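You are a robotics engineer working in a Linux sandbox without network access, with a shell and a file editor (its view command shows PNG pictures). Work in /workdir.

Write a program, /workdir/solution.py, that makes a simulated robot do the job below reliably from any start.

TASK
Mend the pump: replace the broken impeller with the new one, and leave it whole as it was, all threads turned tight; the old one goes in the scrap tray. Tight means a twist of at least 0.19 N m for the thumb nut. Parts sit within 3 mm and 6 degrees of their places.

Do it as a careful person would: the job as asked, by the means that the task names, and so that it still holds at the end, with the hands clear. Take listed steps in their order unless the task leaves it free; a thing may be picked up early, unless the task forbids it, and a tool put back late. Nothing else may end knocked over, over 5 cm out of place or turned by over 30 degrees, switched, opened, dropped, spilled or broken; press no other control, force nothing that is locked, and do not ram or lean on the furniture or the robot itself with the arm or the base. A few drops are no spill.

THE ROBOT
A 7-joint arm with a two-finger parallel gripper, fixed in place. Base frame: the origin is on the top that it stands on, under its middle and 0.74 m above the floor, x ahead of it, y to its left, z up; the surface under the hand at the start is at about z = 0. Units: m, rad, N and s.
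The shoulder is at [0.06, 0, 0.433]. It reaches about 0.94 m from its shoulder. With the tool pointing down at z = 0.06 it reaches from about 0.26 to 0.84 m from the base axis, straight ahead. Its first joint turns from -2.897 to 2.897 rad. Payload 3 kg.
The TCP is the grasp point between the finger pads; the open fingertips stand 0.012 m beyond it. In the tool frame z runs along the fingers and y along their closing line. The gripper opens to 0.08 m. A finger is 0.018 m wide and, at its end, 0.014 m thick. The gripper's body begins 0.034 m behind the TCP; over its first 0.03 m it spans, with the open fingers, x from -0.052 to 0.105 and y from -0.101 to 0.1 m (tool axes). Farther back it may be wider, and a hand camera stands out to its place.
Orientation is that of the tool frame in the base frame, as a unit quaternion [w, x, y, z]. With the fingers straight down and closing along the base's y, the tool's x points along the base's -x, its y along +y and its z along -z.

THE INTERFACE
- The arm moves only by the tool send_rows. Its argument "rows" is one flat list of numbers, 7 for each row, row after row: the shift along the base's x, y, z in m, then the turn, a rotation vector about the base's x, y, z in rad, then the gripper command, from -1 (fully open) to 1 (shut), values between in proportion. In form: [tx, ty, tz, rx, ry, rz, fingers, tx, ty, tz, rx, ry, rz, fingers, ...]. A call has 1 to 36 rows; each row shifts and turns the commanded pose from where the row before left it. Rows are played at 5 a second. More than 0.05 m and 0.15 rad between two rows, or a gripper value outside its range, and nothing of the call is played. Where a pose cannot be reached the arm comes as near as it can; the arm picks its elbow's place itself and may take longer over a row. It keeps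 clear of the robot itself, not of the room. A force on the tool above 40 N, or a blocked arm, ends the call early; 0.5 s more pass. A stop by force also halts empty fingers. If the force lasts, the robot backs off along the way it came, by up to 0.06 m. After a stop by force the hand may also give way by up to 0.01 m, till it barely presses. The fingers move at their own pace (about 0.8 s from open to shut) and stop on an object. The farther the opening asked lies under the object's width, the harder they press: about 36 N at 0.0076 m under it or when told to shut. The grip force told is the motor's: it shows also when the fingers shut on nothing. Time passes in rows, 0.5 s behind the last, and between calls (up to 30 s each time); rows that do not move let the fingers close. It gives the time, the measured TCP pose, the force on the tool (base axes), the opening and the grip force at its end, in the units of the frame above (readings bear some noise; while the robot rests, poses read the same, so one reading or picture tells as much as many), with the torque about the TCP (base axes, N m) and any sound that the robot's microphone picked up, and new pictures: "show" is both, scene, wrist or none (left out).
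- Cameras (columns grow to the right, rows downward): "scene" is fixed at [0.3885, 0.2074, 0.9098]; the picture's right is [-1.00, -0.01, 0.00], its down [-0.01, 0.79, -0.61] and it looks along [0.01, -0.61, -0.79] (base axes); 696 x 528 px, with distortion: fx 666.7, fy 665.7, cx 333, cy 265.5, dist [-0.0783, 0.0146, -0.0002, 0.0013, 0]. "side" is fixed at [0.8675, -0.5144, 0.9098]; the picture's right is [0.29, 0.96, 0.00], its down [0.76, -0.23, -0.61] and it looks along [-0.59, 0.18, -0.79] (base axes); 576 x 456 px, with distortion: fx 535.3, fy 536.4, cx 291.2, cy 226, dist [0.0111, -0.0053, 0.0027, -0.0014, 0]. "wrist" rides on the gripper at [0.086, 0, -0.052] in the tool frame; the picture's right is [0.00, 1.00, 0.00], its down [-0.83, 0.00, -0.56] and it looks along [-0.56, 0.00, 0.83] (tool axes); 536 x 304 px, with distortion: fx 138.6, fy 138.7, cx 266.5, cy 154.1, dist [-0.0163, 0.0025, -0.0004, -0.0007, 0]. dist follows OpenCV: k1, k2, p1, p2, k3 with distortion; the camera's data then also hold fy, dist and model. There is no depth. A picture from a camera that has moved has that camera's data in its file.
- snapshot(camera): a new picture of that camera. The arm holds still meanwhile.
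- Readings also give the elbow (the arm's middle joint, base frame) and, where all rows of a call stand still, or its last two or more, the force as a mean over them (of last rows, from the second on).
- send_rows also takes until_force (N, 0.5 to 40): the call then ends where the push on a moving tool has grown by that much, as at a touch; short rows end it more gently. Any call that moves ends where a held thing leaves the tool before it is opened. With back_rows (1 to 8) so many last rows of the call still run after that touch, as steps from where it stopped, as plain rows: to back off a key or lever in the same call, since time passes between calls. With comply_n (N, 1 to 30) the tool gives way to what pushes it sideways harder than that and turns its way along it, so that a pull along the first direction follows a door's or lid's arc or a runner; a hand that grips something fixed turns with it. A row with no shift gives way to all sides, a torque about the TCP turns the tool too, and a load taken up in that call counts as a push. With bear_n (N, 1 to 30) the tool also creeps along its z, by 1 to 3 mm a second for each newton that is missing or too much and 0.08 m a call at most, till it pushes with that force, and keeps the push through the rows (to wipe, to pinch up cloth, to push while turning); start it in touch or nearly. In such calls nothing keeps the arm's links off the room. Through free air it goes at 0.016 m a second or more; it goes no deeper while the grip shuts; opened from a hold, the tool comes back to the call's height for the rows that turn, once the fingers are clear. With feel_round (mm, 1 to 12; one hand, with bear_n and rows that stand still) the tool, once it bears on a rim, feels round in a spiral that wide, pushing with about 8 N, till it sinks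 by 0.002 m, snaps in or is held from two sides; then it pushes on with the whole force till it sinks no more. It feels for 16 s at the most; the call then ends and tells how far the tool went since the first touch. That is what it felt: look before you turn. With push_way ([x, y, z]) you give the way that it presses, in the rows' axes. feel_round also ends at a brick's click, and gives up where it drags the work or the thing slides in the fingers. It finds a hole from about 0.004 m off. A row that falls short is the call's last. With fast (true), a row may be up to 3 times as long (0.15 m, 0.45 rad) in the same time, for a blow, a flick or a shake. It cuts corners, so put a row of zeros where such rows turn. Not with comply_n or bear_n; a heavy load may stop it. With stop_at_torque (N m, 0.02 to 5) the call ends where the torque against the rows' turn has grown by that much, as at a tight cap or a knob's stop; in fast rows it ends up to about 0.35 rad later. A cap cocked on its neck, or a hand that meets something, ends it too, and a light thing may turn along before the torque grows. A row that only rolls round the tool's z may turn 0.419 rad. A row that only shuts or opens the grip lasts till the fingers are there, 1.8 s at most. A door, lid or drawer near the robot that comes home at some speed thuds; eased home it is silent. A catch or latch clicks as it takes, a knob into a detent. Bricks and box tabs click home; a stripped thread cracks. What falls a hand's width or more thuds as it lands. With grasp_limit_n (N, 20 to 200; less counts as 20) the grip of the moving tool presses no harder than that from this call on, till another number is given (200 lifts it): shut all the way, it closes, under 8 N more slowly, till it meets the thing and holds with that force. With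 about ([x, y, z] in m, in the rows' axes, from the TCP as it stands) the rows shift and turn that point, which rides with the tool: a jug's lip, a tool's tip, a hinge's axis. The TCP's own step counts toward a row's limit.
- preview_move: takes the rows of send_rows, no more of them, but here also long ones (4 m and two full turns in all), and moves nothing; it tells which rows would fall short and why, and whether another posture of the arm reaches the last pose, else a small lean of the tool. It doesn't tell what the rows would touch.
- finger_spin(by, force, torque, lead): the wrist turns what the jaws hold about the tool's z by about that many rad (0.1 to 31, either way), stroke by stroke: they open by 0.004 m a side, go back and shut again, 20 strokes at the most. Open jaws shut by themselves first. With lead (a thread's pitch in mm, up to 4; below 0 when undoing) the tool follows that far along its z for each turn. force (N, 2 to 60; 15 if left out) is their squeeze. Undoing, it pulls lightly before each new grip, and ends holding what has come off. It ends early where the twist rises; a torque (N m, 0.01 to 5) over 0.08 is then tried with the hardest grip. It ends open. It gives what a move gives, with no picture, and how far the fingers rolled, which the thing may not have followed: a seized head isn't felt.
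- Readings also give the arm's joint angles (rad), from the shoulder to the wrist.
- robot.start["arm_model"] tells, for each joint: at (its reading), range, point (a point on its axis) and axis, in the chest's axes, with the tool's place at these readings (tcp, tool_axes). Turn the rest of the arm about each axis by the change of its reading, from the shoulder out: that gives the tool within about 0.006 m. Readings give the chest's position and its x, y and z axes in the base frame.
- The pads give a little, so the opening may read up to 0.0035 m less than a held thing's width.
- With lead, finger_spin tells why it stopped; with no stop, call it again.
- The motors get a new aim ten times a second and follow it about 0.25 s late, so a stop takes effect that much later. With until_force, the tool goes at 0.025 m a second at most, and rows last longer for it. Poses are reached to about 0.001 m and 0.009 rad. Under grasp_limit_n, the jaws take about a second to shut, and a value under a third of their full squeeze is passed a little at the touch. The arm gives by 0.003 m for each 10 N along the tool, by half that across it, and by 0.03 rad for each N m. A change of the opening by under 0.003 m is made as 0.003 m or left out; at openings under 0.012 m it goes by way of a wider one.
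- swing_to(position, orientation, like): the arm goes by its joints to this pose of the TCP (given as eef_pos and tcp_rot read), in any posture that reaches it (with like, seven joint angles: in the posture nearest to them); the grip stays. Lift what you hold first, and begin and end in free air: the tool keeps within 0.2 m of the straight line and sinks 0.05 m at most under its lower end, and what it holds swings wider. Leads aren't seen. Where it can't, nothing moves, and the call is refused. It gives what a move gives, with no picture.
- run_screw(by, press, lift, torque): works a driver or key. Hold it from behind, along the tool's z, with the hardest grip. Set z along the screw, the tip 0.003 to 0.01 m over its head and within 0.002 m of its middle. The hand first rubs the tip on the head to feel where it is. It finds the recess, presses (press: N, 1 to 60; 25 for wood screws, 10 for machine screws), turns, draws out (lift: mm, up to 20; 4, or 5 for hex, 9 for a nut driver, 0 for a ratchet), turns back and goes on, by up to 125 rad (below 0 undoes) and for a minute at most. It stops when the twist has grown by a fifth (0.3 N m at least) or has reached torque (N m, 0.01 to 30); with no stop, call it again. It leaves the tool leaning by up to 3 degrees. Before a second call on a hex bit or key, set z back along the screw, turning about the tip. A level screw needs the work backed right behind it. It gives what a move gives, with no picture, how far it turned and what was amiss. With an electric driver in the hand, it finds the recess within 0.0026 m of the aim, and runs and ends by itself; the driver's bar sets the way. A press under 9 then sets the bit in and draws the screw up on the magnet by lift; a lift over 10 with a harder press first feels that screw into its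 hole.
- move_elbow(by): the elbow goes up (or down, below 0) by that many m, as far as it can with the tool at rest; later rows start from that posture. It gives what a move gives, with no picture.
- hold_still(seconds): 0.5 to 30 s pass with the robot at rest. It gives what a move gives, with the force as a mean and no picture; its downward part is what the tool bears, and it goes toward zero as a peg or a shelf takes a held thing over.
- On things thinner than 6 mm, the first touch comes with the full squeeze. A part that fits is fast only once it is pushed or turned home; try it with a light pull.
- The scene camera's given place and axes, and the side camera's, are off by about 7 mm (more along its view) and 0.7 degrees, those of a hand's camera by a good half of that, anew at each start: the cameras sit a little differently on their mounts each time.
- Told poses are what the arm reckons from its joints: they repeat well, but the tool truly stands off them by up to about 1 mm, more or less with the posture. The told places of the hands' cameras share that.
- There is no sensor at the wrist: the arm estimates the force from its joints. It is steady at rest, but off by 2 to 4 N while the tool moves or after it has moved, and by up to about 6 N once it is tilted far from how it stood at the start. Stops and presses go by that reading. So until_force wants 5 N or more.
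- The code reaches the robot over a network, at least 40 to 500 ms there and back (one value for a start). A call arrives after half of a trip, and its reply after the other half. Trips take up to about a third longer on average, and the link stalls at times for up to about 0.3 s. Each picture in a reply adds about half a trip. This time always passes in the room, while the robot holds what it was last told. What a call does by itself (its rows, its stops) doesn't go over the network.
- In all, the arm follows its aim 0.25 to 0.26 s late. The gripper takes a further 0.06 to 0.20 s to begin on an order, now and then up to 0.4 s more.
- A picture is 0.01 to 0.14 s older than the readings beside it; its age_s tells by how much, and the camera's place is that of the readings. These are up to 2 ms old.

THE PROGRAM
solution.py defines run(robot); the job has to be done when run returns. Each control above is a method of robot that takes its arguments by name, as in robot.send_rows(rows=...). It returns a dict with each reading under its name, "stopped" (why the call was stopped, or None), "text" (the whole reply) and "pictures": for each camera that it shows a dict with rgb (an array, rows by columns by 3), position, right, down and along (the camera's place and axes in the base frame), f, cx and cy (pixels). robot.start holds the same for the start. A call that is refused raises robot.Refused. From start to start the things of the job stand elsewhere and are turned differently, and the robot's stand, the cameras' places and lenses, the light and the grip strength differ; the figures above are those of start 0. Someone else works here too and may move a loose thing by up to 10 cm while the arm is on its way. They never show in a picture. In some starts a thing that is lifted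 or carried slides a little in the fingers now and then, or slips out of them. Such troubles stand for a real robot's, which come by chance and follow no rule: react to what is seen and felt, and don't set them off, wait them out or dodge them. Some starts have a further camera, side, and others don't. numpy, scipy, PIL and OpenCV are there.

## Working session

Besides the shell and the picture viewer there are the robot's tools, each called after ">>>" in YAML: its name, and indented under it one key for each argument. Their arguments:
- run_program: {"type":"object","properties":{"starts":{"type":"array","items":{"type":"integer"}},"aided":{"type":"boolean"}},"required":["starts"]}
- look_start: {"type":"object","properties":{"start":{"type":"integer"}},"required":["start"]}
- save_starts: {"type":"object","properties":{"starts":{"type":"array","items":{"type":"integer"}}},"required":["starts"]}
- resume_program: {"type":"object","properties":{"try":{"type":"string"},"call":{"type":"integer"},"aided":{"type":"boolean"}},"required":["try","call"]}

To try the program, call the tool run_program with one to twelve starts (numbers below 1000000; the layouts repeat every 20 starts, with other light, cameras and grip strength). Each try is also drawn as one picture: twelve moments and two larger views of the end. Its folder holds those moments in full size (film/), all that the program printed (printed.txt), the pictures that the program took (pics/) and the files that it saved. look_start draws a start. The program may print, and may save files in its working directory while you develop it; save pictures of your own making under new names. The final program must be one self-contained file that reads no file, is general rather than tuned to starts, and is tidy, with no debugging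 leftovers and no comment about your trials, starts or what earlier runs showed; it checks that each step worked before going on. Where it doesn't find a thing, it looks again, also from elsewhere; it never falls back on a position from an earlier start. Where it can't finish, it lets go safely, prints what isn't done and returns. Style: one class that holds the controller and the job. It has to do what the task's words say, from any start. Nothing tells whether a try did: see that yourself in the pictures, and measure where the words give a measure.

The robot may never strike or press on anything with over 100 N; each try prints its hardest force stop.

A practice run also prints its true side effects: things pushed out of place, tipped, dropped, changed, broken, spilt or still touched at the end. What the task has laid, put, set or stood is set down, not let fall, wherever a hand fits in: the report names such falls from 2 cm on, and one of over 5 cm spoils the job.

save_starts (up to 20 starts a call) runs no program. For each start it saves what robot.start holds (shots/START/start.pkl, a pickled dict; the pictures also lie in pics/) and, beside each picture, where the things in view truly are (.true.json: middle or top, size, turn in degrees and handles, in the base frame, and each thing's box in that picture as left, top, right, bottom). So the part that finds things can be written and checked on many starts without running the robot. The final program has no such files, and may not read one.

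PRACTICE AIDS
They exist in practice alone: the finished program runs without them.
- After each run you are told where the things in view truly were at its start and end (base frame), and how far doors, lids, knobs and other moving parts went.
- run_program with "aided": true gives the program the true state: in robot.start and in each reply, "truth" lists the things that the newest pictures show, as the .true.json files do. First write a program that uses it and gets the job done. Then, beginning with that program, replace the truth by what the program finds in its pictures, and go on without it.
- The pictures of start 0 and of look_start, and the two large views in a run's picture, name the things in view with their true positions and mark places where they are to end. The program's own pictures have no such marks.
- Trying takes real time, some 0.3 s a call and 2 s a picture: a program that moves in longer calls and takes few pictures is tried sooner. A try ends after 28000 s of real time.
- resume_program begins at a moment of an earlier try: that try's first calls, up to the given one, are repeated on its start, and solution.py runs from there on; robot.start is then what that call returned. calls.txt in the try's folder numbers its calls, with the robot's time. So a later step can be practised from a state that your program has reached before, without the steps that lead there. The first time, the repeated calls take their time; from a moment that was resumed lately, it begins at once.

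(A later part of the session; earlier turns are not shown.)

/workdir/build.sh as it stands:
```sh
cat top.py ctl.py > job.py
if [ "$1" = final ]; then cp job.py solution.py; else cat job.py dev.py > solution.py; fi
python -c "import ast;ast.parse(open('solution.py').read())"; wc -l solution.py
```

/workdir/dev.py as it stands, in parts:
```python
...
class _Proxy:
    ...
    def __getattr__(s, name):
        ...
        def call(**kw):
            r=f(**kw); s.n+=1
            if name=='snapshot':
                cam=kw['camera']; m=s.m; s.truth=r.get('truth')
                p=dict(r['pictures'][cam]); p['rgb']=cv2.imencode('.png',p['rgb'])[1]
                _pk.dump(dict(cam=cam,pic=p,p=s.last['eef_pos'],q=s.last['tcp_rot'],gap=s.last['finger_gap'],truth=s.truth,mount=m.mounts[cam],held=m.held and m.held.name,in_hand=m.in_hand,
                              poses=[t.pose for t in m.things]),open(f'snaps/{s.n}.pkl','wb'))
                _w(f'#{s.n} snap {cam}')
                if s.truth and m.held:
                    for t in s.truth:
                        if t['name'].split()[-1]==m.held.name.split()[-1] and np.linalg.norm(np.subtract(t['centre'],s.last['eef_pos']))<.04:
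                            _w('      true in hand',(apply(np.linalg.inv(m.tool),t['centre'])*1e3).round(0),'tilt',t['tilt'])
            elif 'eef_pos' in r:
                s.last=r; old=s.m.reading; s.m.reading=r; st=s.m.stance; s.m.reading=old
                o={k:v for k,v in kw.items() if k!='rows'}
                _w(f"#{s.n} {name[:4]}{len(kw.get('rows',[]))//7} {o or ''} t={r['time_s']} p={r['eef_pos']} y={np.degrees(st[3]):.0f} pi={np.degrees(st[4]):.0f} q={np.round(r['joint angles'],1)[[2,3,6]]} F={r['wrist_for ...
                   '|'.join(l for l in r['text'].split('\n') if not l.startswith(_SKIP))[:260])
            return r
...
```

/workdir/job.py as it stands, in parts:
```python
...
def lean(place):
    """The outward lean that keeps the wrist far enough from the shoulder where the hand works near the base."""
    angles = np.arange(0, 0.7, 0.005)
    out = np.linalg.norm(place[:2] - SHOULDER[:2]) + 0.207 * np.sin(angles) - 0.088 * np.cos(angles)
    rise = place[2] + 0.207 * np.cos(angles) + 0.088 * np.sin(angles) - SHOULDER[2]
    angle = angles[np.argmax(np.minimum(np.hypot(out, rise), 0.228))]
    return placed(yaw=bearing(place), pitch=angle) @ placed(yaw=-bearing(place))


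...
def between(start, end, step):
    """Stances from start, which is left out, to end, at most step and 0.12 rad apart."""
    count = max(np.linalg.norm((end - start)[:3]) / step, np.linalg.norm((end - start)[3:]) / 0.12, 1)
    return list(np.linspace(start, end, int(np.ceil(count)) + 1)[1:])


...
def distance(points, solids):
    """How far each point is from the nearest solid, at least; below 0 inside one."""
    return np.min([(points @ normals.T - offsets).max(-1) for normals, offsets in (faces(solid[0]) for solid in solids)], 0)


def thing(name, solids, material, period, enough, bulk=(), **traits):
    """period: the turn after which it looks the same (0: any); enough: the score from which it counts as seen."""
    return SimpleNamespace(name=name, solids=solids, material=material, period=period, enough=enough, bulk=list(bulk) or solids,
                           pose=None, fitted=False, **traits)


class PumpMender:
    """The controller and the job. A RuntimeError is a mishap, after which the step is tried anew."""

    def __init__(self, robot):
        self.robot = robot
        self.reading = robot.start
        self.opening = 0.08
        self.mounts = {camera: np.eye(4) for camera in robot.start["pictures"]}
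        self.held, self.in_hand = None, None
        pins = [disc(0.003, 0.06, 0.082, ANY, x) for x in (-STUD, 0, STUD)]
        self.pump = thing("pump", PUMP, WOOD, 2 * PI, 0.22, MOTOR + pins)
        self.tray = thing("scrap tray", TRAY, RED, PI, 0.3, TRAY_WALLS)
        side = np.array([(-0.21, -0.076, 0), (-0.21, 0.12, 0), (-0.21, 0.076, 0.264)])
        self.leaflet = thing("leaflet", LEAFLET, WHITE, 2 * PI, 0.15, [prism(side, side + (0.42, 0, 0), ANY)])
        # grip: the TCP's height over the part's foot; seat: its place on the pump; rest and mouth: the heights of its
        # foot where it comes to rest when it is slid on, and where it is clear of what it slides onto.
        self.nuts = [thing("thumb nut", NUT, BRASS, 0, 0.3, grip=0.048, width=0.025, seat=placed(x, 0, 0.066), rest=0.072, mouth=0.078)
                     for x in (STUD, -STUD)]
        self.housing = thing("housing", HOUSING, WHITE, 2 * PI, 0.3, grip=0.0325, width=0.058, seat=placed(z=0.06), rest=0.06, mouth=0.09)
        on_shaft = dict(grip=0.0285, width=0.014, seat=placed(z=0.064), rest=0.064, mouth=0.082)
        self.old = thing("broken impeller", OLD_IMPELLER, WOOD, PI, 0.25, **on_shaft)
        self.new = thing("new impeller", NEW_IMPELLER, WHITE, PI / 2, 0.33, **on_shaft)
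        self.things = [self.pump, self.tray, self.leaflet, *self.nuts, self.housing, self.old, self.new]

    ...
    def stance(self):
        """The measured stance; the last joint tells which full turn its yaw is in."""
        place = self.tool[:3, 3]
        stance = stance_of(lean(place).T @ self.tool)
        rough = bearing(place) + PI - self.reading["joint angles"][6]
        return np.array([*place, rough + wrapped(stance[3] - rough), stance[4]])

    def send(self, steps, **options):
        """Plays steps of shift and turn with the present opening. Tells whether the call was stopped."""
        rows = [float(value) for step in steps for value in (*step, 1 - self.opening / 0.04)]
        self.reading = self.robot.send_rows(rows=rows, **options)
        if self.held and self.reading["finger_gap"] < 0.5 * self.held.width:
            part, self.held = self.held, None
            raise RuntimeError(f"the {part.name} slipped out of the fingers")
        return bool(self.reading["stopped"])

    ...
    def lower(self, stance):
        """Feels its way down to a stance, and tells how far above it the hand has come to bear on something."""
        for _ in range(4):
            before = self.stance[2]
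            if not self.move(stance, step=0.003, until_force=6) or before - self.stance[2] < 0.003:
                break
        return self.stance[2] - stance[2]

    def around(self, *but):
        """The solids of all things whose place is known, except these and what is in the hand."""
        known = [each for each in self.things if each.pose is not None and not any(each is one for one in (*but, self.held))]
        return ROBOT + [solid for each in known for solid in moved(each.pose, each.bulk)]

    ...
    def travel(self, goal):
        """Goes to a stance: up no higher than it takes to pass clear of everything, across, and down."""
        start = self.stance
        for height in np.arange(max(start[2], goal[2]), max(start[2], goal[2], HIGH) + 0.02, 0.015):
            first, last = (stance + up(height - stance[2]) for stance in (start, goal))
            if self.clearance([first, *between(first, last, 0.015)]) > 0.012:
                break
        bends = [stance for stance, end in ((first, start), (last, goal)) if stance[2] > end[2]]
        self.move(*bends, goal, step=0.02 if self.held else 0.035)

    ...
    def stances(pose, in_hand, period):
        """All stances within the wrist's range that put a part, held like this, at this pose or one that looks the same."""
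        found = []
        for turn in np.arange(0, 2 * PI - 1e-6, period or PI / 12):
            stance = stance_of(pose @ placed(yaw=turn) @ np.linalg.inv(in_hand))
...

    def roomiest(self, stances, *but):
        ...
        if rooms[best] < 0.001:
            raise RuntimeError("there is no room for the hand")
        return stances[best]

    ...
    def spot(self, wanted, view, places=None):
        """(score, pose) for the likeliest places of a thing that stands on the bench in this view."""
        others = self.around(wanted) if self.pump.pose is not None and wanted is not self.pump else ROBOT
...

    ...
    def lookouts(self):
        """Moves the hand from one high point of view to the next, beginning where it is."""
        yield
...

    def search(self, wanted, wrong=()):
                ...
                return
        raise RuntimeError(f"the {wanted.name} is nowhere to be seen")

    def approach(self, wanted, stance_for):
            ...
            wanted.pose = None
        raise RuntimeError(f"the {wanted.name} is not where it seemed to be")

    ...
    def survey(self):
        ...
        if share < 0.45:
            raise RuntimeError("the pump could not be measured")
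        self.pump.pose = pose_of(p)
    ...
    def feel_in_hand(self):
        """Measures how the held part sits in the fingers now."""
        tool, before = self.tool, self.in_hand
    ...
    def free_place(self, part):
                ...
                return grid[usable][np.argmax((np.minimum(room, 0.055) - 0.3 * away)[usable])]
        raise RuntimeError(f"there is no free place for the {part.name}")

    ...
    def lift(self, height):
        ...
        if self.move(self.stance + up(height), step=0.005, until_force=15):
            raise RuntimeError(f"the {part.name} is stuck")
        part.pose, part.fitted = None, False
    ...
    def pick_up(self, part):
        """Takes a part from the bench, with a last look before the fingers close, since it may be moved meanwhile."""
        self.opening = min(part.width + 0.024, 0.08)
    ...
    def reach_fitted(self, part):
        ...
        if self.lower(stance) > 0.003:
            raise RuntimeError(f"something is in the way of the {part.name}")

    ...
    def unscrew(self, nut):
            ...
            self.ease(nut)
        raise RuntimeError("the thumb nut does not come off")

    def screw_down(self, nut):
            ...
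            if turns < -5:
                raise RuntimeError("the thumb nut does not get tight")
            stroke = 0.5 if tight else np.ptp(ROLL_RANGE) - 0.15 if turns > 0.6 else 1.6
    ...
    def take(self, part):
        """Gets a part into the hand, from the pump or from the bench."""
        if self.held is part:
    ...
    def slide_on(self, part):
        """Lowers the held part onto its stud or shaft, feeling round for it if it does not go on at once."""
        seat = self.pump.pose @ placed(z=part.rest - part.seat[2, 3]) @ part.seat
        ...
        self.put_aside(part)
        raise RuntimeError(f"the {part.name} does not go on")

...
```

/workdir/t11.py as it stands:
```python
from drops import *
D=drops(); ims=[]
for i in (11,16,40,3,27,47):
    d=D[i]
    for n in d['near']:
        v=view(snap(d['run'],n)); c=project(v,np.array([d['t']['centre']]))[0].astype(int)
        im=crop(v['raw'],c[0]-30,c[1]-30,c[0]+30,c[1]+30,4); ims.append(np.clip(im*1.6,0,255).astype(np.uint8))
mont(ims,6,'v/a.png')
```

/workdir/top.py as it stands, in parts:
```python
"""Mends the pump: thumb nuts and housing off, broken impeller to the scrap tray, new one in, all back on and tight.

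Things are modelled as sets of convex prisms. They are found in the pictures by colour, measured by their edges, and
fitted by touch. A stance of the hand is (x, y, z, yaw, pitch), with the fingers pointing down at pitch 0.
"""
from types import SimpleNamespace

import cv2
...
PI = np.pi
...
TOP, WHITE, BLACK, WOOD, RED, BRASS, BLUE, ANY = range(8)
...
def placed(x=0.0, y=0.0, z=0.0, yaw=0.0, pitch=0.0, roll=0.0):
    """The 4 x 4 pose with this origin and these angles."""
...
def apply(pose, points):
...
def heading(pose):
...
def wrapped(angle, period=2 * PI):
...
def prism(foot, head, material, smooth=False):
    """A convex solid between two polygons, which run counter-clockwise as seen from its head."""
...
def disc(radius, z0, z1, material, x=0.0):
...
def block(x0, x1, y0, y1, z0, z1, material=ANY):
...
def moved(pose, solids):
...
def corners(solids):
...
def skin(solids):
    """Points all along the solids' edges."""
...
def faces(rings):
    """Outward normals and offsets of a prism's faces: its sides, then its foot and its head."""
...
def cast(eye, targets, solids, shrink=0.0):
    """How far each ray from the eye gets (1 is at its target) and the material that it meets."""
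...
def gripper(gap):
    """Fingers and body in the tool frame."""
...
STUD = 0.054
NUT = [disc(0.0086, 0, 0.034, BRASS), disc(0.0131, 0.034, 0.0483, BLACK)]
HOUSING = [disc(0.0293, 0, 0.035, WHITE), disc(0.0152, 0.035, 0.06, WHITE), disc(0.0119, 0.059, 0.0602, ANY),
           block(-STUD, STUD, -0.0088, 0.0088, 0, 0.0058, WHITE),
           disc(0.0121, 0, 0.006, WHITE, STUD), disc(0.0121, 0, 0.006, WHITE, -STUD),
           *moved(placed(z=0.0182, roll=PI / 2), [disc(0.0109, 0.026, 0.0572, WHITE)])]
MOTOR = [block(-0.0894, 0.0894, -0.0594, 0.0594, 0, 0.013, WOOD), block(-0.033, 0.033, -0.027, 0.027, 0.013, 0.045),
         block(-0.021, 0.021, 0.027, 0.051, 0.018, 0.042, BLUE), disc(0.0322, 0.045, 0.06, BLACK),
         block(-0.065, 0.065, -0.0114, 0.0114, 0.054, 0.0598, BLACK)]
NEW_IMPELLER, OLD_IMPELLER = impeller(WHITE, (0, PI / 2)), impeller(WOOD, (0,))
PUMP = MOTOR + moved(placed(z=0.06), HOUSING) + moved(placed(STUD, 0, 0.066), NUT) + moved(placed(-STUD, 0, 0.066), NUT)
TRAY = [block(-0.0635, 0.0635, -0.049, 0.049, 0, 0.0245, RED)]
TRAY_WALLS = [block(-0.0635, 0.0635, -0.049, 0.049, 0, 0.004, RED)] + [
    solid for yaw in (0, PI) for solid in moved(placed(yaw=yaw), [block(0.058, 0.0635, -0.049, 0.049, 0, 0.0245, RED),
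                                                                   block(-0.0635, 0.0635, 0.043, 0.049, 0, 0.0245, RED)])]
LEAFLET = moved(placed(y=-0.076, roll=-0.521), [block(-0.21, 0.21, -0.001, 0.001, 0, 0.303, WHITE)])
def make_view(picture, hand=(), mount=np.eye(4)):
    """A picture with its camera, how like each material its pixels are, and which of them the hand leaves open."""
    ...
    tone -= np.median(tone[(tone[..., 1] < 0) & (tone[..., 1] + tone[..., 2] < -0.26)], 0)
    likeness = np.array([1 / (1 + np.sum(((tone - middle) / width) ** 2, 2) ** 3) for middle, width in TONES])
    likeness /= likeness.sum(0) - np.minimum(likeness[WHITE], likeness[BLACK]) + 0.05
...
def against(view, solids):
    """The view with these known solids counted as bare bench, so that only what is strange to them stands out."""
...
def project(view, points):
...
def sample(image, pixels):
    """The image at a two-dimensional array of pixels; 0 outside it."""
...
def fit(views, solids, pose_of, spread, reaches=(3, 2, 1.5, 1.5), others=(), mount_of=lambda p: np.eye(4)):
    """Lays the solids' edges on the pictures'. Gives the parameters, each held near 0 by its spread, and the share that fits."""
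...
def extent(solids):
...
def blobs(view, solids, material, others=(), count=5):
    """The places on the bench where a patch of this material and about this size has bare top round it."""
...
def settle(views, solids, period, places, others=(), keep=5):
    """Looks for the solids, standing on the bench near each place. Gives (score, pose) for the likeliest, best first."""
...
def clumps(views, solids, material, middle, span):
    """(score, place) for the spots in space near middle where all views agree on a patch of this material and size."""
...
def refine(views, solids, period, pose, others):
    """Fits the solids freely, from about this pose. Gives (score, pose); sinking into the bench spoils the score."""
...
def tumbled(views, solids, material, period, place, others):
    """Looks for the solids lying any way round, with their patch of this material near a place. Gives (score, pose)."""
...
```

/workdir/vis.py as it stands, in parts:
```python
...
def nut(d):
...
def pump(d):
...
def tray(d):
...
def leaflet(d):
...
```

```bash
cd /workdir; cp ctl.py ctl_v2.py; cp top.py top_v2.py
cat > ctl.py <<'E'
# The arm and the room that it needs.
SHOULDER = np.array([0.06, 0.0, 0.433])
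ROBOT = [block(-0.21, 0.14, -0.13, 0.22, 0, 0.1), disc(0.085, 0.1, 0.5, ANY, SHOULDER[0])]
BODY = [(-0.033, 0.033, -0.102, 0.102, -0.11, -0.034), (-0.052, -0.033, -0.025, 0.025, -0.09, -0.034),
        (0.033, 0.105, -0.022, 0.022, -0.1, -0.034), (-0.07, 0.07, -0.07, 0.07, -0.2, -0.11)]
HIGH = 0.34
ROLL_RANGE = np.radians([80, 370])
PITCHES = np.radians(np.arange(-45, 71, 5))
STROKE = np.ptp(ROLL_RANGE) - 0.15
SHUT = 0.0
LEAD = 0.001
TIGHT = 0.3


def up(height):
    return np.array([0, 0, height, 0, 0])


def bearing(place):
    return np.arctan2(place[1] - SHOULDER[1], place[0] - SHOULDER[0])


def outward(place):
    return placed(yaw=bearing(place))[:3, 0]


def lean(place):
    """The outward lean that keeps the wrist far enough from the shoulder where the hand works near the base."""
    angles = np.arange(0, 0.7, 0.005)
    out = np.linalg.norm(place[:2] - SHOULDER[:2]) + 0.207 * np.sin(angles) - 0.088 * np.cos(angles)
    rise = place[2] + 0.207 * np.cos(angles) + 0.088 * np.sin(angles) - SHOULDER[2]
    angle = angles[np.argmax(np.minimum(np.hypot(out, rise), 0.228))]
    return placed(yaw=bearing(place), pitch=angle) @ placed(yaw=-bearing(place))


def tool_pose(stance):
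    return placed(*stance[:3]) @ lean(stance) @ placed(yaw=stance[3], roll=PI) @ placed(pitch=stance[4])


def stance_of(pose):
    yaw = np.arctan2(pose[0, 1], -pose[1, 1])
    return np.array([*pose[:3, 3], yaw, np.arctan2(pose[:2, 2] @ (np.cos(yaw), np.sin(yaw)), -pose[2, 2])])


def within_roll(stance):
    """A list of this stance, with its yaw in the wrist's range; empty where it has no such yaw."""
    low, high = bearing(stance) + ROLL_RANGE
    yaw = low + (stance[3] - low) % (2 * PI)
    return [np.array([*stance[:3], yaw, stance[4]])] if yaw <= high else []


def back(stance, length):
    """The stance so far back along the fingers."""
    return stance - np.r_[tool_pose(stance)[:3, 2], 0, 0] * length


def between(start, end, step):
    """Stances from start, which is left out, to end, at most step and 0.12 rad apart."""
    count = max(np.linalg.norm((end - start)[:3]) / step, np.linalg.norm((end - start)[3:]) / 0.12, 1)
    return list(np.linspace(start, end, int(np.ceil(count)) + 1)[1:])


def step_between(start, end):
    """The shift and the turn that lead from one pose to another."""
    return np.r_[(end - start)[:3, 3], Rotation.from_matrix(end[:3, :3] @ start[:3, :3].T).as_rotvec()]


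def hand_points(gap):
    """Points that fill the hand and its cameras, in the tool frame."""
    boxes = list(BODY)
    for side in (-1, 1):
        boxes += [(-0.009, 0.009, side * gap / 2, side * (gap / 2 + 0.014), -0.008, 0.012),
                  (-0.012, 0.012, side * gap / 2, side * (gap / 2 + 0.026), -0.034, -0.018)]
    grids = [np.meshgrid(*(np.linspace(a, b, int(abs(b - a) / 0.016) + 2) for a, b in np.reshape(box, (3, 2)))) for box in boxes]
    return np.vstack([np.reshape(grid, (3, -1)).T for grid in grids])


def wrist_points(pose):
    """Points round the arm's last bend, which stands off to one side behind the hand."""
    along, out = pose[:3, 2], outward(pose[:3, 3])
    side = out - along * (out @ along)
    return pose[:3, 3] - 0.207 * along - 0.088 * side / np.linalg.norm(side) + 0.07 * np.vstack([np.eye(3), -np.eye(3)])


def distance(points, solids):
    """How far each point is from the nearest solid, at least; below 0 inside one."""
    return np.min([(points @ normals.T - offsets).max(-1) for normals, offsets in (faces(solid[0]) for solid in solids)], 0)


def landing(part, in_hand):
    """(tilt, pitch) of the most upright way in which a part, held like this, can be set on the bench."""
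    outer, hand = apply(in_hand, corners(part.solids)), hand_points(0)
    upright = wrapped(np.arctan2(-in_hand[0, 2], -in_hand[2, 2]))
    options = [(PI, 0.0)]
    for pitch in (*PITCHES, np.clip(upright, PITCHES[0], PITCHES[-1])):
        down = np.array([-np.sin(pitch), 0, np.cos(pitch)])
        if (outer @ down).max() - (hand @ down).max() > 0.003:
            options.append((np.arccos(np.clip(-in_hand[:3, 2] @ down, -1, 1)), pitch))
    return min(options)


def pinches(part):
    """(stance, width) for the ways in which the pads alone can close on a part, across its axis or along it."""
    points, body = apply(part.pose, skin(part.solids)), [block(*box) for box in BODY]
    axis, length = part.pose[:3, 2], corners(part.solids)[:, 2].max()
    for yaw in np.arctan2(axis[1], axis[0]) + np.arange(12) * PI / 6:
        if 0.2 < abs(axis @ placed(yaw=yaw)[:3, 1]) < 0.98:
            continue
        for pitch, height, depth in product(PITCHES, np.arange(0.002, length, 0.005), (0, 0.006)):
            for stance in within_roll(back(np.array([*apply(part.pose, (0, 0, height)), yaw, pitch]), depth)):
                local = apply(np.linalg.inv(tool_pose(stance)), points)
                x, y, z = local.T
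                on_pads, swept = y[(abs(x) < 0.005) & (abs(z - 0.002) < 0.0065)], y[(abs(x) < 0.012) & (z < 0.015)]
                if (len(on_pads) and 0.012 < np.ptp(on_pads) < 0.064 and abs(on_pads.max() + on_pads.min()) < 0.005
                        and np.ptp(swept) < np.ptp(on_pads) + 0.002 and distance(local[z < -0.03], body).min(initial=1) > 0.003):
                    yield stance, np.ptp(on_pads) - 0.001


def thing(name, solids, material, period, enough, bulk=(), **traits):
    """period: the turn after which it looks the same (0: any); enough: the score from which it counts as seen."""
    return SimpleNamespace(name=name, solids=solids, material=material, period=period, enough=enough, bulk=list(bulk) or solids,
                           pose=None, lost_at=None, fitted=False, fallen=False, **traits)


class PumpMender:
    """The controller and the job. A RuntimeError is a mishap, after which the step is tried anew."""

    def __init__(self, robot):
        self.robot = robot
        self.reading = robot.start
        self.opening = 0.08
        self.mounts = {camera: np.eye(4) for camera in robot.start["pictures"]}
        self.held, self.in_hand, self.width = None, None, None
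        self.chance = np.random.default_rng(0)
        pins = [disc(0.003, 0.06, 0.082, ANY, x) for x in (-STUD, 0, STUD)]
        self.pump = thing("pump", PUMP, WOOD, 2 * PI, 0.22, MOTOR + pins)
        self.tray = thing("scrap tray", TRAY, RED, PI, 0.3, TRAY_WALLS)
        side = np.array([(-0.21, -0.076, 0), (-0.21, 0.12, 0), (-0.21, 0.076, 0.264)])
        self.leaflet = thing("leaflet", LEAFLET, WHITE, 2 * PI, 0.15, [prism(side, side + (0.42, 0, 0), ANY)])
        # grip: the TCP's height over the part's foot; seat: its place on the pump; rest and mouth: the heights of its
        # foot where it comes to rest when it is slid on, and where it is clear of what it slides onto.
        self.nuts = [thing("thumb nut", NUT, BRASS, 0, 0.3, grip=0.048, width=0.025, seat=placed(x, 0, 0.066), rest=0.072, mouth=0.078)
                     for x in (STUD, -STUD)]
        self.housing = thing("housing", HOUSING, WHITE, 2 * PI, 0.3, grip=0.0325, width=0.058, seat=placed(z=0.06), rest=0.06, mouth=0.09)
        on_shaft = dict(grip=0.0285, width=0.014, seat=placed(z=0.064), rest=0.064, mouth=0.082)
        self.old = thing("broken impeller", OLD_IMPELLER, WOOD, PI, 0.25, **on_shaft)
        self.new = thing("new impeller", NEW_IMPELLER, WHITE, PI / 2, 0.33, **on_shaft)
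        self.things = [self.pump, self.tray, self.leaflet, *self.nuts, self.housing, self.old, self.new]

    # Moving

    @property
    def tool(self):
        pose = placed(*self.reading["eef_pos"])
        pose[:3, :3] = Rotation.from_quat(np.roll(self.reading["tcp_rot"], -1)).as_matrix()
        return pose

    @property
    def stance(self):
        """The measured stance; the last joint tells which full turn its yaw is in."""
        place = self.tool[:3, 3]
        stance = stance_of(lean(place).T @ self.tool)
        rough = bearing(place) + PI - self.reading["joint angles"][6]
        return np.array([*place, rough + wrapped(stance[3] - rough), stance[4]])

    def rows(self, steps):
        return [float(value) for step in steps for value in (*step, 1 - self.opening / 0.04)]

    def send(self, steps, **options):
        """Plays steps of shift and turn with the present opening. Tells whether it touched; any other stop is a mishap."""
        self.reading = self.robot.send_rows(rows=self.rows(steps), **options)
        stopped = self.reading["stopped"]
        if self.held and (self.reading["finger_gap"] < self.width - 0.007 or "left the tool" in str(stopped)):
            part, self.held = self.held, None
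            part.pose, part.fallen = self.tool @ self.in_hand, True
            self.opening = min(self.width + 0.016, 0.08)
            self.lose(part, "slipped out of the fingers")
        if stopped and not options:
            raise RuntimeError(f"the arm was {stopped}")
        return bool(stopped)

    def grip(self, opening):
        self.opening = min(opening, 0.08)
        self.send([np.zeros(6)])

    def roll(self, angle):
        count = int(abs(angle) / 0.41) + 1
        self.send([(0, 0, 0, 0, 0, angle / count)] * count)

    def move(self, *stances, step=0.035, **options):
        """Goes straight from stance to stance, and tells whether it touched."""
        ends = [self.stance, *stances]
        poses = [tool_pose(stance) for start, end in zip(ends, ends[1:]) for stance in between(start, end, step)]
        while poses:
            steps, last = [], self.tool
            while poses and len(steps) < 30:
                whole, last = step_between(last, poses[0]), poses.pop(0)
                parts = int(np.linalg.norm(whole[3:]) / 0.145) + 1
                steps += [whole / parts] * parts
            if self.send(steps, **options):
                return True
            if "out of reach" in self.reading["text"] and np.any(abs(step_between(self.tool, last)) > np.repeat((0.01, 0.1), 3)):
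                raise RuntimeError("the arm does not reach that far")
        return False

    def rise(self, height):
        if self.stance[2] < height - 0.005:
            self.move(self.stance + up(height - self.stance[2]), step=0.02)

    def lower(self, stance):
        """Feels its way down to a stance, and tells how far above it the hand has come to bear on something."""
        for _ in range(4):
            before = self.stance[2]
            if not self.move(stance, step=0.003, until_force=6) or before - self.stance[2] < 0.003:
                break
        return self.stance[2] - stance[2]

    def untwist(self):
        """Swings the upper arm back to its middle, from which it strays when the hand rolls high up."""
        if abs(self.reading["joint angles"][2]) > 0.9:
            like = [bearing(self.stance), 0, 0, 2.4, 0, 0.8, bearing(self.stance) + PI - self.stance[3]]
            with suppress(self.robot.Refused):
                self.reading = self.robot.swing_to(position=self.reading["eef_pos"], orientation=self.reading["tcp_rot"],
                                                   like=[float(angle) for angle in like])

    def around(self, *but):
        """The solids of all things whose place is known, except these and what is in the hand."""
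        known = [each for each in self.things if each.pose is not None and not any(each is one for one in (*but, self.held))]
        return ROBOT + [solid for each in known for solid in moved(each.pose, each.bulk)]

    def clearance(self, stances, *but):
        """The least room round the hand and what it holds in these stances; room over the bench counts threefold."""
        hand, poses = hand_points(self.width if self.held else self.opening), [tool_pose(stance) for stance in stances]
        points = np.vstack([apply(pose, hand) for pose in poses] + [wrist_points(pose) for pose in poses if pose[2, 2] > -0.9])
        over_bench = 3 * points[:, 2].min()
        if self.held:
            points = np.vstack([points, *(apply(pose @ self.in_hand, corners(self.held.solids)) for pose in poses)])
        return min(distance(points, self.around(*but)).min(), over_bench)

    def reaches(self, goal):
        """Whether the arm can go up, across and down to a stance."""
        ends = [self.stance, *(stance + up(max(self.stance[2], goal[2] + 0.1) - stance[2]) for stance in (self.stance, goal)), goal]
        poses = [self.tool] + [tool_pose(stance) for start, end in zip(ends, ends[1:]) for stance in np.linspace(start, end, 7)[1:]]
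        return "fall short" not in self.robot.preview_move(rows=self.rows(map(step_between, poses, poses[1:])))["text"]

    def travel(self, goal):
        """Goes to a stance: up no higher than it takes to pass clear of everything, across, and down."""
        start = self.stance
        lowest = max(start[2], goal[2], HIGH * (abs(self.reading["joint angles"][2]) > 1.4))
        for height in np.arange(lowest, max(lowest, HIGH) + 0.02, 0.015):
            first, last = (stance + up(height - stance[2]) for stance in (start, goal))
            if self.clearance([first, *between(first, last, 0.015)]) > 0.012:
                break
        bends = [stance for stance, end in ((first, start), (last, goal)) if stance[2] > end[2]]
        step = 0.02 if self.held else 0.035
        while bends and height > HIGH - 0.01:
            self.move(bends.pop(0), step=step)
            self.untwist()
        self.move(*bends, goal, step=step)

    @staticmethod
    def stances(pose, in_hand, period):
        """All stances within the wrist's range that put a part, held like this, at this pose or one that looks the same."""
        turns = np.arange(0, 2 * PI - 1e-6, period or PI / 12)
        return [stance for turn in turns for stance in within_roll(stance_of(pose @ placed(yaw=turn) @ np.linalg.inv(in_hand)))]

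    def ranked(self, stances, *but):
        """Those of these stances that leave room for the hand, the roomiest that need the least turning first."""
        rooms = [self.clearance([stance, stance + up(0.03)], *but) for stance in stances]
        turns = [abs(stance[3] - self.stance[3]) + 2 * abs(stance[3] - bearing(stance) - ROLL_RANGE.mean()) for stance in stances]
        return [stances[i] for i in np.argsort(0.0003 * np.array(turns) - np.minimum(rooms, 0.025)) if rooms[i] > 0.002]

    def roomiest(self, stances, *but):
        for stance in self.ranked(stances, *but):
            return stance
        raise RuntimeError("there is no room for the hand")

    # Seeing

    def look(self, camera="wrist"):
        picture = self.robot.snapshot(camera=camera)["pictures"][camera]
        hand = moved(self.tool, gripper(self.reading["finger_gap"]))
        return make_view(picture, hand, self.mounts[camera])

    @staticmethod
    def lose(wanted, why):
        """Notes that a thing will have to be looked for."""
        wanted.lost_at, wanted.pose, wanted.fitted = wanted.pose[:3, 3], None, False
        raise RuntimeError(f"the {wanted.name} {why}")

    def spot(self, wanted, view, places=None):
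        """(score, pose) for the likeliest places of a thing that stands on the bench in this view."""
        others = self.around(wanted) if self.pump.pose is not None and wanted is not self.pump else ROBOT
        places = blobs(view, wanted.solids, wanted.material, others) if places is None else places
        return [entry for entry in settle([view], wanted.solids, wanted.period, places, others) if entry[0] >= wanted.enough]

    def recheck(self, wanted):
        """Measures a thing on the bench anew with the hand camera; tells whether it is still about where it was."""
        found = self.spot(wanted, self.look(), [wanted.pose[:2, 3]])
        if found:
            wanted.pose = found[0][1]
        return bool(found)

    def confirm(self, part):
        """Checks with the hand camera that a part is where it has been put."""
        others = self.around(part)
        view = against(self.look(), others)
        score, pose = max((refine([view], part.solids, part.period, part.pose @ placed(yaw=turn), others)
                           for turn in (np.arange(0, part.period, PI / 8) if 0 < part.period <= PI else [0])), key=lambda entry: entry[0])
        if score < 0.25 or np.linalg.norm((pose - part.pose)[:3, 3]) > 0.005 or pose[2, 2] < 0.98:
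            self.lose(part, "is not as it was put")

    def lookouts(self):
        """Moves the hand from one high point of view to the next, beginning where it is."""
        yield
        middle = self.stance if self.pump.pose is None else self.pump.pose[:3, 3]
        for swing, reach, roll in ((0, 0.45, 4.0), (0.55, 0.42, 2.3), (-0.55, 0.42, 5.5), (0, 0.62, 3.1), (0, 0.33, 6.2), (1.1, 0.42, 3.1), (-1.1, 0.42, 3.1)):
            angle = np.clip(bearing(middle) + swing, -2.4, 2.4)
            self.travel(np.array([*SHOULDER[:2] + reach * np.array([np.cos(angle), np.sin(angle)]), HIGH, angle + roll, 0]))
            self.untwist()
            yield

    def search(self, wanted, wrong=()):
        """Finds a standing thing with any camera, from elsewhere too if need be, leaving out places that have proved wrong."""
        wanted.pose = None
        for _ in self.lookouts():
            found = [entry for camera in self.mounts for entry in self.spot(wanted, self.look(camera))
                     if all(np.linalg.norm(entry[1][:2, 3] - place) > 0.02 for place in wrong)]
            if found:
                wanted.pose = max(found, key=lambda entry: entry[0])[1]
                return
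        raise LookupError(f"the {wanted.name} is nowhere to be seen")

    def approach(self, wanted, stance_for):
        """Brings the hand to stance_for() at a standing thing, which the hand camera must then confirm."""
        wrong = []
        for _ in range(6):
            if wanted.pose is None:
                self.search(wanted, wrong[1:])
            self.travel(stance_for())
            if self.recheck(wanted):
                return
            wrong.append(wanted.pose[:2, 3])
            wanted.pose = None
        raise RuntimeError(f"the {wanted.name} is not where it seemed to be")

    def circle(self, place, height, others):
        """Three close views of a place from all round."""
        views, first = [], self.chance.uniform(1.5, 2.1)
        place = place - outward(place) * max(np.linalg.norm((place - SHOULDER)[:2]) - 0.76, 0)
        for roll in first + np.arange(3) * 2 * PI / 3:
            stance = np.array([*place[:2], place[2] + height, bearing(place) + roll, 0])
            while stance[2] < HIGH and self.clearance([stance]) < 0.012:
                stance[2] += 0.01
            self.travel(stance)
            views.append(against(self.look(), others))
        return views

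    def examine(self, part, place, views):
        """Looks closely for a part near a place, however it lies, and tells whether it is there. Adds to the views."""
        others, self.opening = self.around(part), 0.08
        for _ in range(2):
            views += self.circle(place, min(0.04 + extent(part.solids) / 2, 0.09), others)
            spots = clumps(views[-3:], part.solids, part.material, place, 0.06)
            if not spots or spots[0][0] < 0.1:
                break
            shift, place = np.linalg.norm(spots[0][1] - place), spots[0][1]
            if shift > 0.03:
                continue
            score, pose = tumbled(views[-3:], part.solids, part.material, part.period, place, others)
            if score > 0.3:
                self.note(part, pose)
                return True
        self.rise(0.2)
        return False

    def note(self, part, pose):
        """Takes a measured pose as the part's, and sees whether that is on its seat or upright on the bench."""
        seat = self.pump.pose @ part.seat
        off = np.linalg.inv(seat) @ pose
        part.fitted = bool(np.hypot(*off[:2, 3]) < 0.004 and -0.004 < off[2, 3] < part.rest - part.seat[2, 3] + 0.004
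                           and off[2, 2] > 0.985 and (part is not self.housing or abs(heading(off)) < 0.15))
        if part.fitted:
            pose = placed(*seat[:3, 3], heading(seat if part is self.housing else pose))
        elif pose[2, 2] > 0.985 and pose[2, 3] < 0.004:
            pose = placed(*pose[:2, 3], 0, heading(pose))
        part.pose = pose

    def hunt(self, part):
        """Finds a part that has fallen or been moved: near where it was lost, or wherever the cameras agree on its colour."""
        self.rise(0.2)
        others, views, tried = self.around(part), [], []
        for _ in self.lookouts():
            views += [against(self.look(camera), others) for camera in self.mounts]
            spots = [(score * (1 + np.exp(-np.linalg.norm((place - part.lost_at)[:2]) / 0.08)), place)
                     for score, place in clumps(views[-12:], part.solids, part.material, part.lost_at, 0.4)]
            floor = 1 - min(cast(part.lost_at + (0, 0, 1), part.lost_at[None] * (1, 1, 0), self.around(part, self.leaflet))[0][0], 1)
            spots.append((0.2, np.array([*part.lost_at[:2], floor * (1 + part.lost_at[2]) + 0.02])))
            for _, place in sorted(spots, key=lambda entry: -entry[0]):
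                if all(np.linalg.norm((place - other)[:2]) > 0.02 for other in tried) and np.linalg.norm((place - SHOULDER)[:2]) < 0.85:
                    if self.examine(part, place, views):
                        return
                    tried.append(place)
                    break
        raise LookupError(f"the {part.name} is nowhere to be seen")

    def over_pump(self, height, roll):
        return np.array([*self.pump.pose[:2, 3], height, bearing(self.pump.pose[:3, 3]) + roll, 0])

    def survey(self):
        """Finds the pump, measures it and the cameras' mounts from all round, and finds the leaflet that stands behind it."""
        self.rise(HIGH)
        self.approach(self.pump, lambda: self.over_pump(HIGH, PI))
        self.untwist()
        fixed = {camera: self.look(camera) for camera in self.mounts if camera != "wrist"}
        views = [self.look()]
        for height, roll in ((0.15, PI), (0.15, PI / 2), (0.15, 1.5 * PI), (0.15, 2 * PI), (0.24, 1.5 * PI)):
            self.move(self.over_pump(height, roll))
            views.append(self.look())
        rough = self.pump.pose

        def pose_of(p):
            return rough @ placed(p[0], p[1], 0, p[2])

        def mount_of(p):
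            return placed(*p[3:])

        spread = (0.01, 0.01, 0.05, 0.005, 0.005, 0.005, 0.007, 0.007, 0.007)
        p, share = fit(views, PUMP, pose_of, spread, (12, 10, 8, 6, 4, 3, 2, 2, 1.5, 1.5), mount_of=mount_of)
        if share < 0.45:
            self.lose(self.pump, "could not be measured")
        self.pump.pose = pose_of(p)
        self.mounts["wrist"] = self.mounts["wrist"] @ mount_of(p)
        views = [{**view, "camera": view["camera"] @ mount_of(p)} for view in views[::5]]
        for part in (*self.nuts, self.housing, self.old):
            part.pose, part.fitted = self.pump.pose @ part.seat, True
        for camera, view in fixed.items():
            for _, seen in self.spot(self.pump, view, [self.pump.pose[:2, 3]]):
                shift = placed(*(self.pump.pose - seen)[:3, 3] @ view["camera"][:3, :3])
                self.mounts[camera], view["camera"] = self.mounts[camera] @ shift, view["camera"] @ shift
        ring = self.pump.pose[:2, 3] + 0.32 * np.array([(np.cos(a), np.sin(a)) for a in np.arange(12) * PI / 6])
        score, pose = settle([*views, *fixed.values()], LEAFLET, 2 * PI, ring, keep=3)[0]
        self.leaflet.pose = pose if score >= self.leaflet.enough else None

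    def feel_in_hand(self):
        """Measures how the held part sits in the fingers now."""
        view, tool, part, fits = self.look(), self.tool, self.held, []
        slides = np.diag((0.005, 0, 0.005, 0.17, 0.2))[[0, 2, 3, 4]]

        def held_as(p):
            return placed(*p[:3], 0, p[3]) @ self.in_hand @ placed(yaw=p[4] * bool(part.period))

        for slide in (np.zeros(5), *slides, *-slides):
            p, share = fit([view], part.solids, lambda p: tool @ held_as(slide + p), (0.003, 0.0005, 0.001, 0.03, 0.03), (6, 4, 3, 2, 1.5, 1.5))
            fits.append((share - 0.04 * slide.any(), slide + p))
        share, p = max(fits, key=lambda entry: entry[0])
        if share > 0.35:
            self.in_hand = held_as(p * (1, 0, 1, abs(p[3]) > 0.025, 1))

    def free_places(self, part):
        """Bare places on the bench near the pump, as well away from its edge and from all else as can be had, best first."""
        cell = 0.01
        ticks = np.arange(-0.5, 0.5, cell)
        grid = np.dstack(np.meshgrid(ticks, ticks, [0.0])) + self.pump.pose[:3, 3]
        away = np.linalg.norm(grid - self.pump.pose[:3, 3], axis=2)
        reach = np.linalg.norm((grid - SHOULDER)[..., :2], axis=2)
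        bare, open_to_try = np.zeros(away.shape, bool), (away > 0.16) & (away < 0.4) & (reach > 0.32) & (reach < 0.74)
        if self.leaflet.pose is not None:
            open_to_try &= distance(grid, moved(self.leaflet.pose, self.leaflet.bulk)) > 0.11
        for _ in self.lookouts():
            for view in map(self.look, self.mounts):
                bare |= cv2.blur(sample(view["likeness"][TOP], project(view, grid)), (2, 2)) > 0.3
            free = (bare & (distance(grid, self.around()) > 0.005)).astype(np.uint8)
            room = cell * cv2.distanceTransform(free, cv2.DIST_L2, 5) - extent(part.solids) / 2
            while (usable := open_to_try & (room > 0.025)).any():
                place = grid[usable][np.argmax((np.minimum(room, 0.055) - 0.3 * away)[usable])]
                yield place
                open_to_try &= np.linalg.norm(grid - place, axis=2) > 0.04

    # Handling

    def grips(self, part):
        """The usual stances for gripping an upright part: the housing along its ears, the others any way round."""
        square = np.linalg.inv(placed(z=part.grip, yaw=PI / 2, roll=PI))
        stances = self.stances(part.pose, square, PI if part is self.housing else 0)
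        seat = self.pump.pose @ part.seat
        return [s for s in stances if self.stances(seat, np.linalg.inv(tool_pose(s)) @ part.pose, part.period)]

    def close_on(self, part, width):
        self.grip(SHUT)
        if abs(self.reading["finger_gap"] - width) > 0.004:
            self.grip(width + 0.016)
            self.lose(part, "is not between the fingers")
        self.held, self.width = part, self.reading["finger_gap"]
        self.in_hand = np.linalg.inv(self.tool) @ part.pose
        self.in_hand[1, 3] -= apply(self.in_hand, corners(part.solids)[:, 2].mean() * np.eye(3)[2])[1]

    def lift(self, length):
        """Draws the held part gently up and away from where it was."""
        part = self.held
        if self.move(back(self.stance, length / 2) + up(length / 2), step=0.005, until_force=15):
            self.let_go()
            self.lose(part, "is stuck")
        part.pose, part.fitted = None, False

    def let_go(self):
        part, self.held = self.held, None
        part.pose = self.tool @ self.in_hand
        self.grip(self.width + 0.016)
        self.move(back(self.stance, 0.045), step=0.015)

    def set_down(self, stance):
        self.move(stance + up(0.012))
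        self.lower(stance - up(0.008))
        self.held.fallen = False
        self.let_go()

    def put_down(self):
        """Sets the held part on a free place, as upright as the grip allows."""
        part = self.held
        self.feel_in_hand()
        tilt, pitch = landing(part, self.in_hand)
        lying = placed(roll=PI) @ placed(pitch=pitch) @ self.in_hand
        outer = apply(lying, corners(part.solids))
        for place in self.free_places(part):
            stances = [np.array([*place[:2], -outer[:, 2].min(), yaw, pitch]) for yaw in bearing(place) + np.linspace(*ROLL_RANGE, 20)]
            for stance in self.ranked(stances)[:5]:
                if abs(pitch) < 0.3 or self.clearance([stance, back(stance, 0.045)]) > 0.008 and self.reaches(stance):
                    self.travel(stance + up(0.02))
                    self.set_down(stance)
                    if tilt > 0.15 or not self.recheck(part):
                        part.lost_at, part.pose = part.pose[:3, 3], None
                    return
        raise RuntimeError(f"there is no free place for the {part.name}")

    def set_right(self, part):
        """Takes a part that lies tipped, raised or hemmed in, in the grip that lets it be set down most upright."""
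        options = []
        for stance, width in pinches(part):
            tilt, pitch = landing(part, np.linalg.inv(tool_pose(stance)) @ part.pose)
            off_middle = np.linalg.norm(stance[:3] - apply(part.pose, corners(part.solids).mean(0)))
            options.append((tilt + 0.2 * (abs(stance[4]) + abs(pitch)) + 5 * off_middle + 0.08 * self.chance.random(), stance, width))
        for least in (0.005, 0.001):
            for _, stance, width in sorted(options, key=lambda option: option[0]):
                self.opening = min(width + 0.014, 0.08)
                if self.clearance([back(stance, length) for length in (0, 0.02, 0.05)], part) > least and self.reaches(stance):
                    self.travel(back(stance, 0.05))
                    if self.lower(stance) > 0.003:
                        self.move(back(stance, 0.05), step=0.015)
                        self.lose(part, "cannot be reached")
                    self.close_on(part, width)
                    self.lift(0.03)
                    self.rise(0.1)
                    return self.put_down()
        self.lose(part, "leaves no room for the fingers")

    def make_ready(self, part):
        """Sees to it that a part is on its seat, or upright on the bench with room for the usual grip."""
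        for _ in range(5):
            if part.pose is None:
                self.hunt(part)
            self.opening = min(part.width + 0.024, 0.08)
            if part.fitted or np.allclose(part.pose[2], (0, 0, 1, 0)) and self.ranked(self.grips(part), part):
                return
            self.set_right(part)
        raise RuntimeError(f"the {part.name} does not stay upright")

    def pick_up(self, part):
        """Takes a part from the bench, with a last look before the fingers close, since it may be moved meanwhile."""
        self.travel(self.roomiest(self.grips(part), part) + up(0.045))
        if not self.recheck(part):
            self.lose(part, "is not where it was")
        stance = self.roomiest(self.grips(part), part)
        self.travel(stance + up(0.045))
        self.move(stance + up(0.03))
        if self.lower(stance) > 0.003 or not self.recheck(part) or np.linalg.norm(part.pose[:2, 3] - stance[:2]) > 0.004:
            self.lose(part, "is not between the fingers")
        self.close_on(part, part.width)
        self.lift(0.02)

    def reach_fitted(self, part):
        self.opening = part.width + 0.015
        stance = self.roomiest(self.grips(part), part, self.pump, self.housing)
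        self.travel(stance + up(0.045))
        self.move(stance + up(0.03))
        if self.lower(stance) > 0.003:
            raise RuntimeError(f"something is in the way of the {part.name}")

    def grip_nut(self, nut, angle, turns):
        """Grips a nut that stands so many turns above its seat, with the wrist free to roll by this angle."""
        place = (self.pump.pose @ nut.seat)[:3, 3] + (0, 0, LEAD * max(turns, 0))
        low, high = bearing(place) + ROLL_RANGE
        if not low <= self.stance[3] + angle <= high:
            self.roll((low if angle > 0 else high) - self.stance[3])
        nut.pose = placed(*place)
        self.move(np.array([*place, self.stance[3], 0]) + up(nut.grip))
        unloaded = self.reading["wrist_torque"][2]
        self.close_on(nut, nut.width)
        return unloaded

    def ease(self, nut):
        """Opens the fingers round a nut, and tells how much tightening twist that took off the wrist."""
        loaded, self.held = self.reading["wrist_torque"][2], None
        self.grip(nut.width + 0.01)
        return loaded - self.reading["wrist_torque"][2]

    def unscrew(self, nut):
        for turns in np.arange(0, 14, STROKE / (2 * PI)):
            self.grip_nut(nut, STROKE, min(turns + 0.5, 6.5))
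            self.roll(STROKE)
            before = self.stance
            if turns > 5:
                if not self.move(before + up(0.006), step=0.002, until_force=8):
                    return
                self.move(before)
            self.ease(nut)
        raise RuntimeError("the thumb nut does not come off")

    def screw_down(self, nut):
        """Runs a nut down in long strokes, then on in short steps until it has twice borne well over the twist asked for."""
        turns, tight = (nut.rest - nut.seat[2, 3]) / LEAD, 0
        while tight < 2:
            if turns < -5:
                raise RuntimeError("the thumb nut does not get tight")
            stroke = 0.1 if tight else STROKE if turns > 0.7 else 1.6
            turns -= stroke / (2 * PI)
            unloaded = self.grip_nut(nut, -stroke - 0.63 * (stroke < STROKE), turns)
            self.roll(-stroke)
            for _ in range(7 * (stroke < STROKE)):
                if self.reading["wrist_torque"][2] - unloaded > TIGHT + 0.1:
                    break
                self.roll(-0.09)
            tight = (self.ease(nut) > TIGHT) * (tight + 1)
        self.move(self.stance + up(0.03))

    def take(self, part):
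        """Gets a part into the hand, from the pump or from the bench."""
        self.make_ready(part)
        if not part.fitted:
            return self.pick_up(part)
        self.reach_fitted(part)
        if part.solids is NUT:
            self.unscrew(part)
        else:
            self.close_on(part, part.width)
        self.lift(part.mouth + 0.012 - (self.tool @ self.in_hand)[2, 3])

    def slide_on(self, part):
        """Lowers the held part onto its stud or shaft, feeling round for it if it does not go on at once."""
        seat = self.pump.pose @ placed(z=part.rest - part.seat[2, 3]) @ part.seat
        above = up(part.mouth + 0.01 - part.rest)
        self.travel(self.roomiest(self.stances(seat, self.in_hand, part.period), self.pump, self.housing) + above)
        for _ in range(3):
            self.feel_in_hand()
            stances = [stance for stance in self.stances(seat, self.in_hand, part.period) if abs(stance[3] - self.stance[3]) < 0.8]
            if not stances:
                break
            stance = min(stances, key=lambda stance: abs(stance[3] - self.stance[3]))
            self.move(stance + above)
            if self.lower(stance - up(0.004)) > 0.007:
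                self.send([np.zeros(6)] * 3, bear_n=8, feel_round=4)
                self.lower(self.stance + up(stance[2] - 0.004 - self.stance[2]))
            if self.stance[2] < stance[2] + 0.003:
                part.pose, part.fitted, part.fallen = seat, True, False
                return
            self.rise(stance[2] + above[2])
        raise RuntimeError(f"the {part.name} does not go on")

    # The job

    def take_off(self, part):
        self.make_ready(part)
        while part.fitted:
            self.take(part)
            self.put_down()
            self.make_ready(part)

    def scrap(self, part):
        """Sets a part down in the tray, unless it has been set down there already."""
        def in_tray():
            pose = placed(*0.008 * outward(self.tray.pose[:3, 3]) + (0, 0, 0.004)) @ self.tray.pose
            return self.roomiest(self.stances(pose, self.in_hand, 0), self.tray)

        if part.pose is None:
            self.hunt(part)
        if not part.fallen and self.tray.pose is not None and distance(part.pose[:3, 3] * (1, 1, 0) + (0, 0, 0.01), moved(self.tray.pose, TRAY)) < -0.005:
            return
        self.take(part)
        self.approach(self.tray, lambda: in_tray() + up(0.08))
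        self.feel_in_hand()
        self.approach(self.tray, lambda: in_tray() + up(0.04))
        self.set_down(in_tray())
        self.confirm(part)

    def refit(self, part):
        self.make_ready(part)
        if not part.fitted:
            self.take(part)
            self.slide_on(part)
        elif part.solids is NUT:
            self.reach_fitted(part)
        if part.solids is NUT:
            self.ease(part)
            self.screw_down(part)
        elif self.held:
            self.let_go()
        else:
            return
        self.note(part, self.pump.pose @ part.seat)
        self.confirm(part)

    def withdraw(self):
        self.travel(self.over_pump(0.3, 1.5 * PI))

    def back_off(self):
        """After a mishap: gets the hand empty and up."""
        if self.held and self.held.fitted:
            self.let_go()
        if self.held:
            self.rise(min(self.stance[2] + 0.02, 0.16))
            self.put_down()
        self.grip(self.opening)
        self.rise(0.16)

    def persist(self, step, *things):
        """Does a step, backing off and trying anew after each mishap. Tells whether it is done."""
        patience = 12
        while patience > 0:
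            try:
                if patience < 12:
                    self.back_off()
                step(*things)
                return True
            except (RuntimeError, LookupError, self.robot.Refused) as mishap:
                print(f"Mishap: {mishap}.")
                patience -= 6 if isinstance(mishap, LookupError) else 1
        return False

    def mend(self):
        steps = [("measure the", self.survey, self.pump),
                 *(("find the", self.search, each) for each in (self.tray, self.new)),
                 *(("take off the", self.take_off, part) for part in (*self.nuts, self.housing)),
                 ("scrap the", self.scrap, self.old),
                 *(("fit the", self.refit, part) for part in (self.new, self.housing, *self.nuts))]
        while steps and self.persist(steps[0][1], *[steps[0][2]] * (steps[0][2] is not self.pump)):
            steps.pop(0)
        self.persist(lambda: (self.back_off(), self.rise(0.3)))
        print("Not done: " + ", ".join(f"{words} {each.name}" for words, _, each in steps) + "." if steps else "The pump is mended.")


def run(robot):
    PumpMender(robot).mend()
E
python - <<'E'
s=open('top.py').read()
s=s.replace("from types import SimpleNamespace\n","from contextlib import suppress\nfrom itertools import product\nfrom types import SimpleNamespace\n")
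open('top.py','w').write(s)
E
sh build.sh
```

```text
1206 solution.py
```

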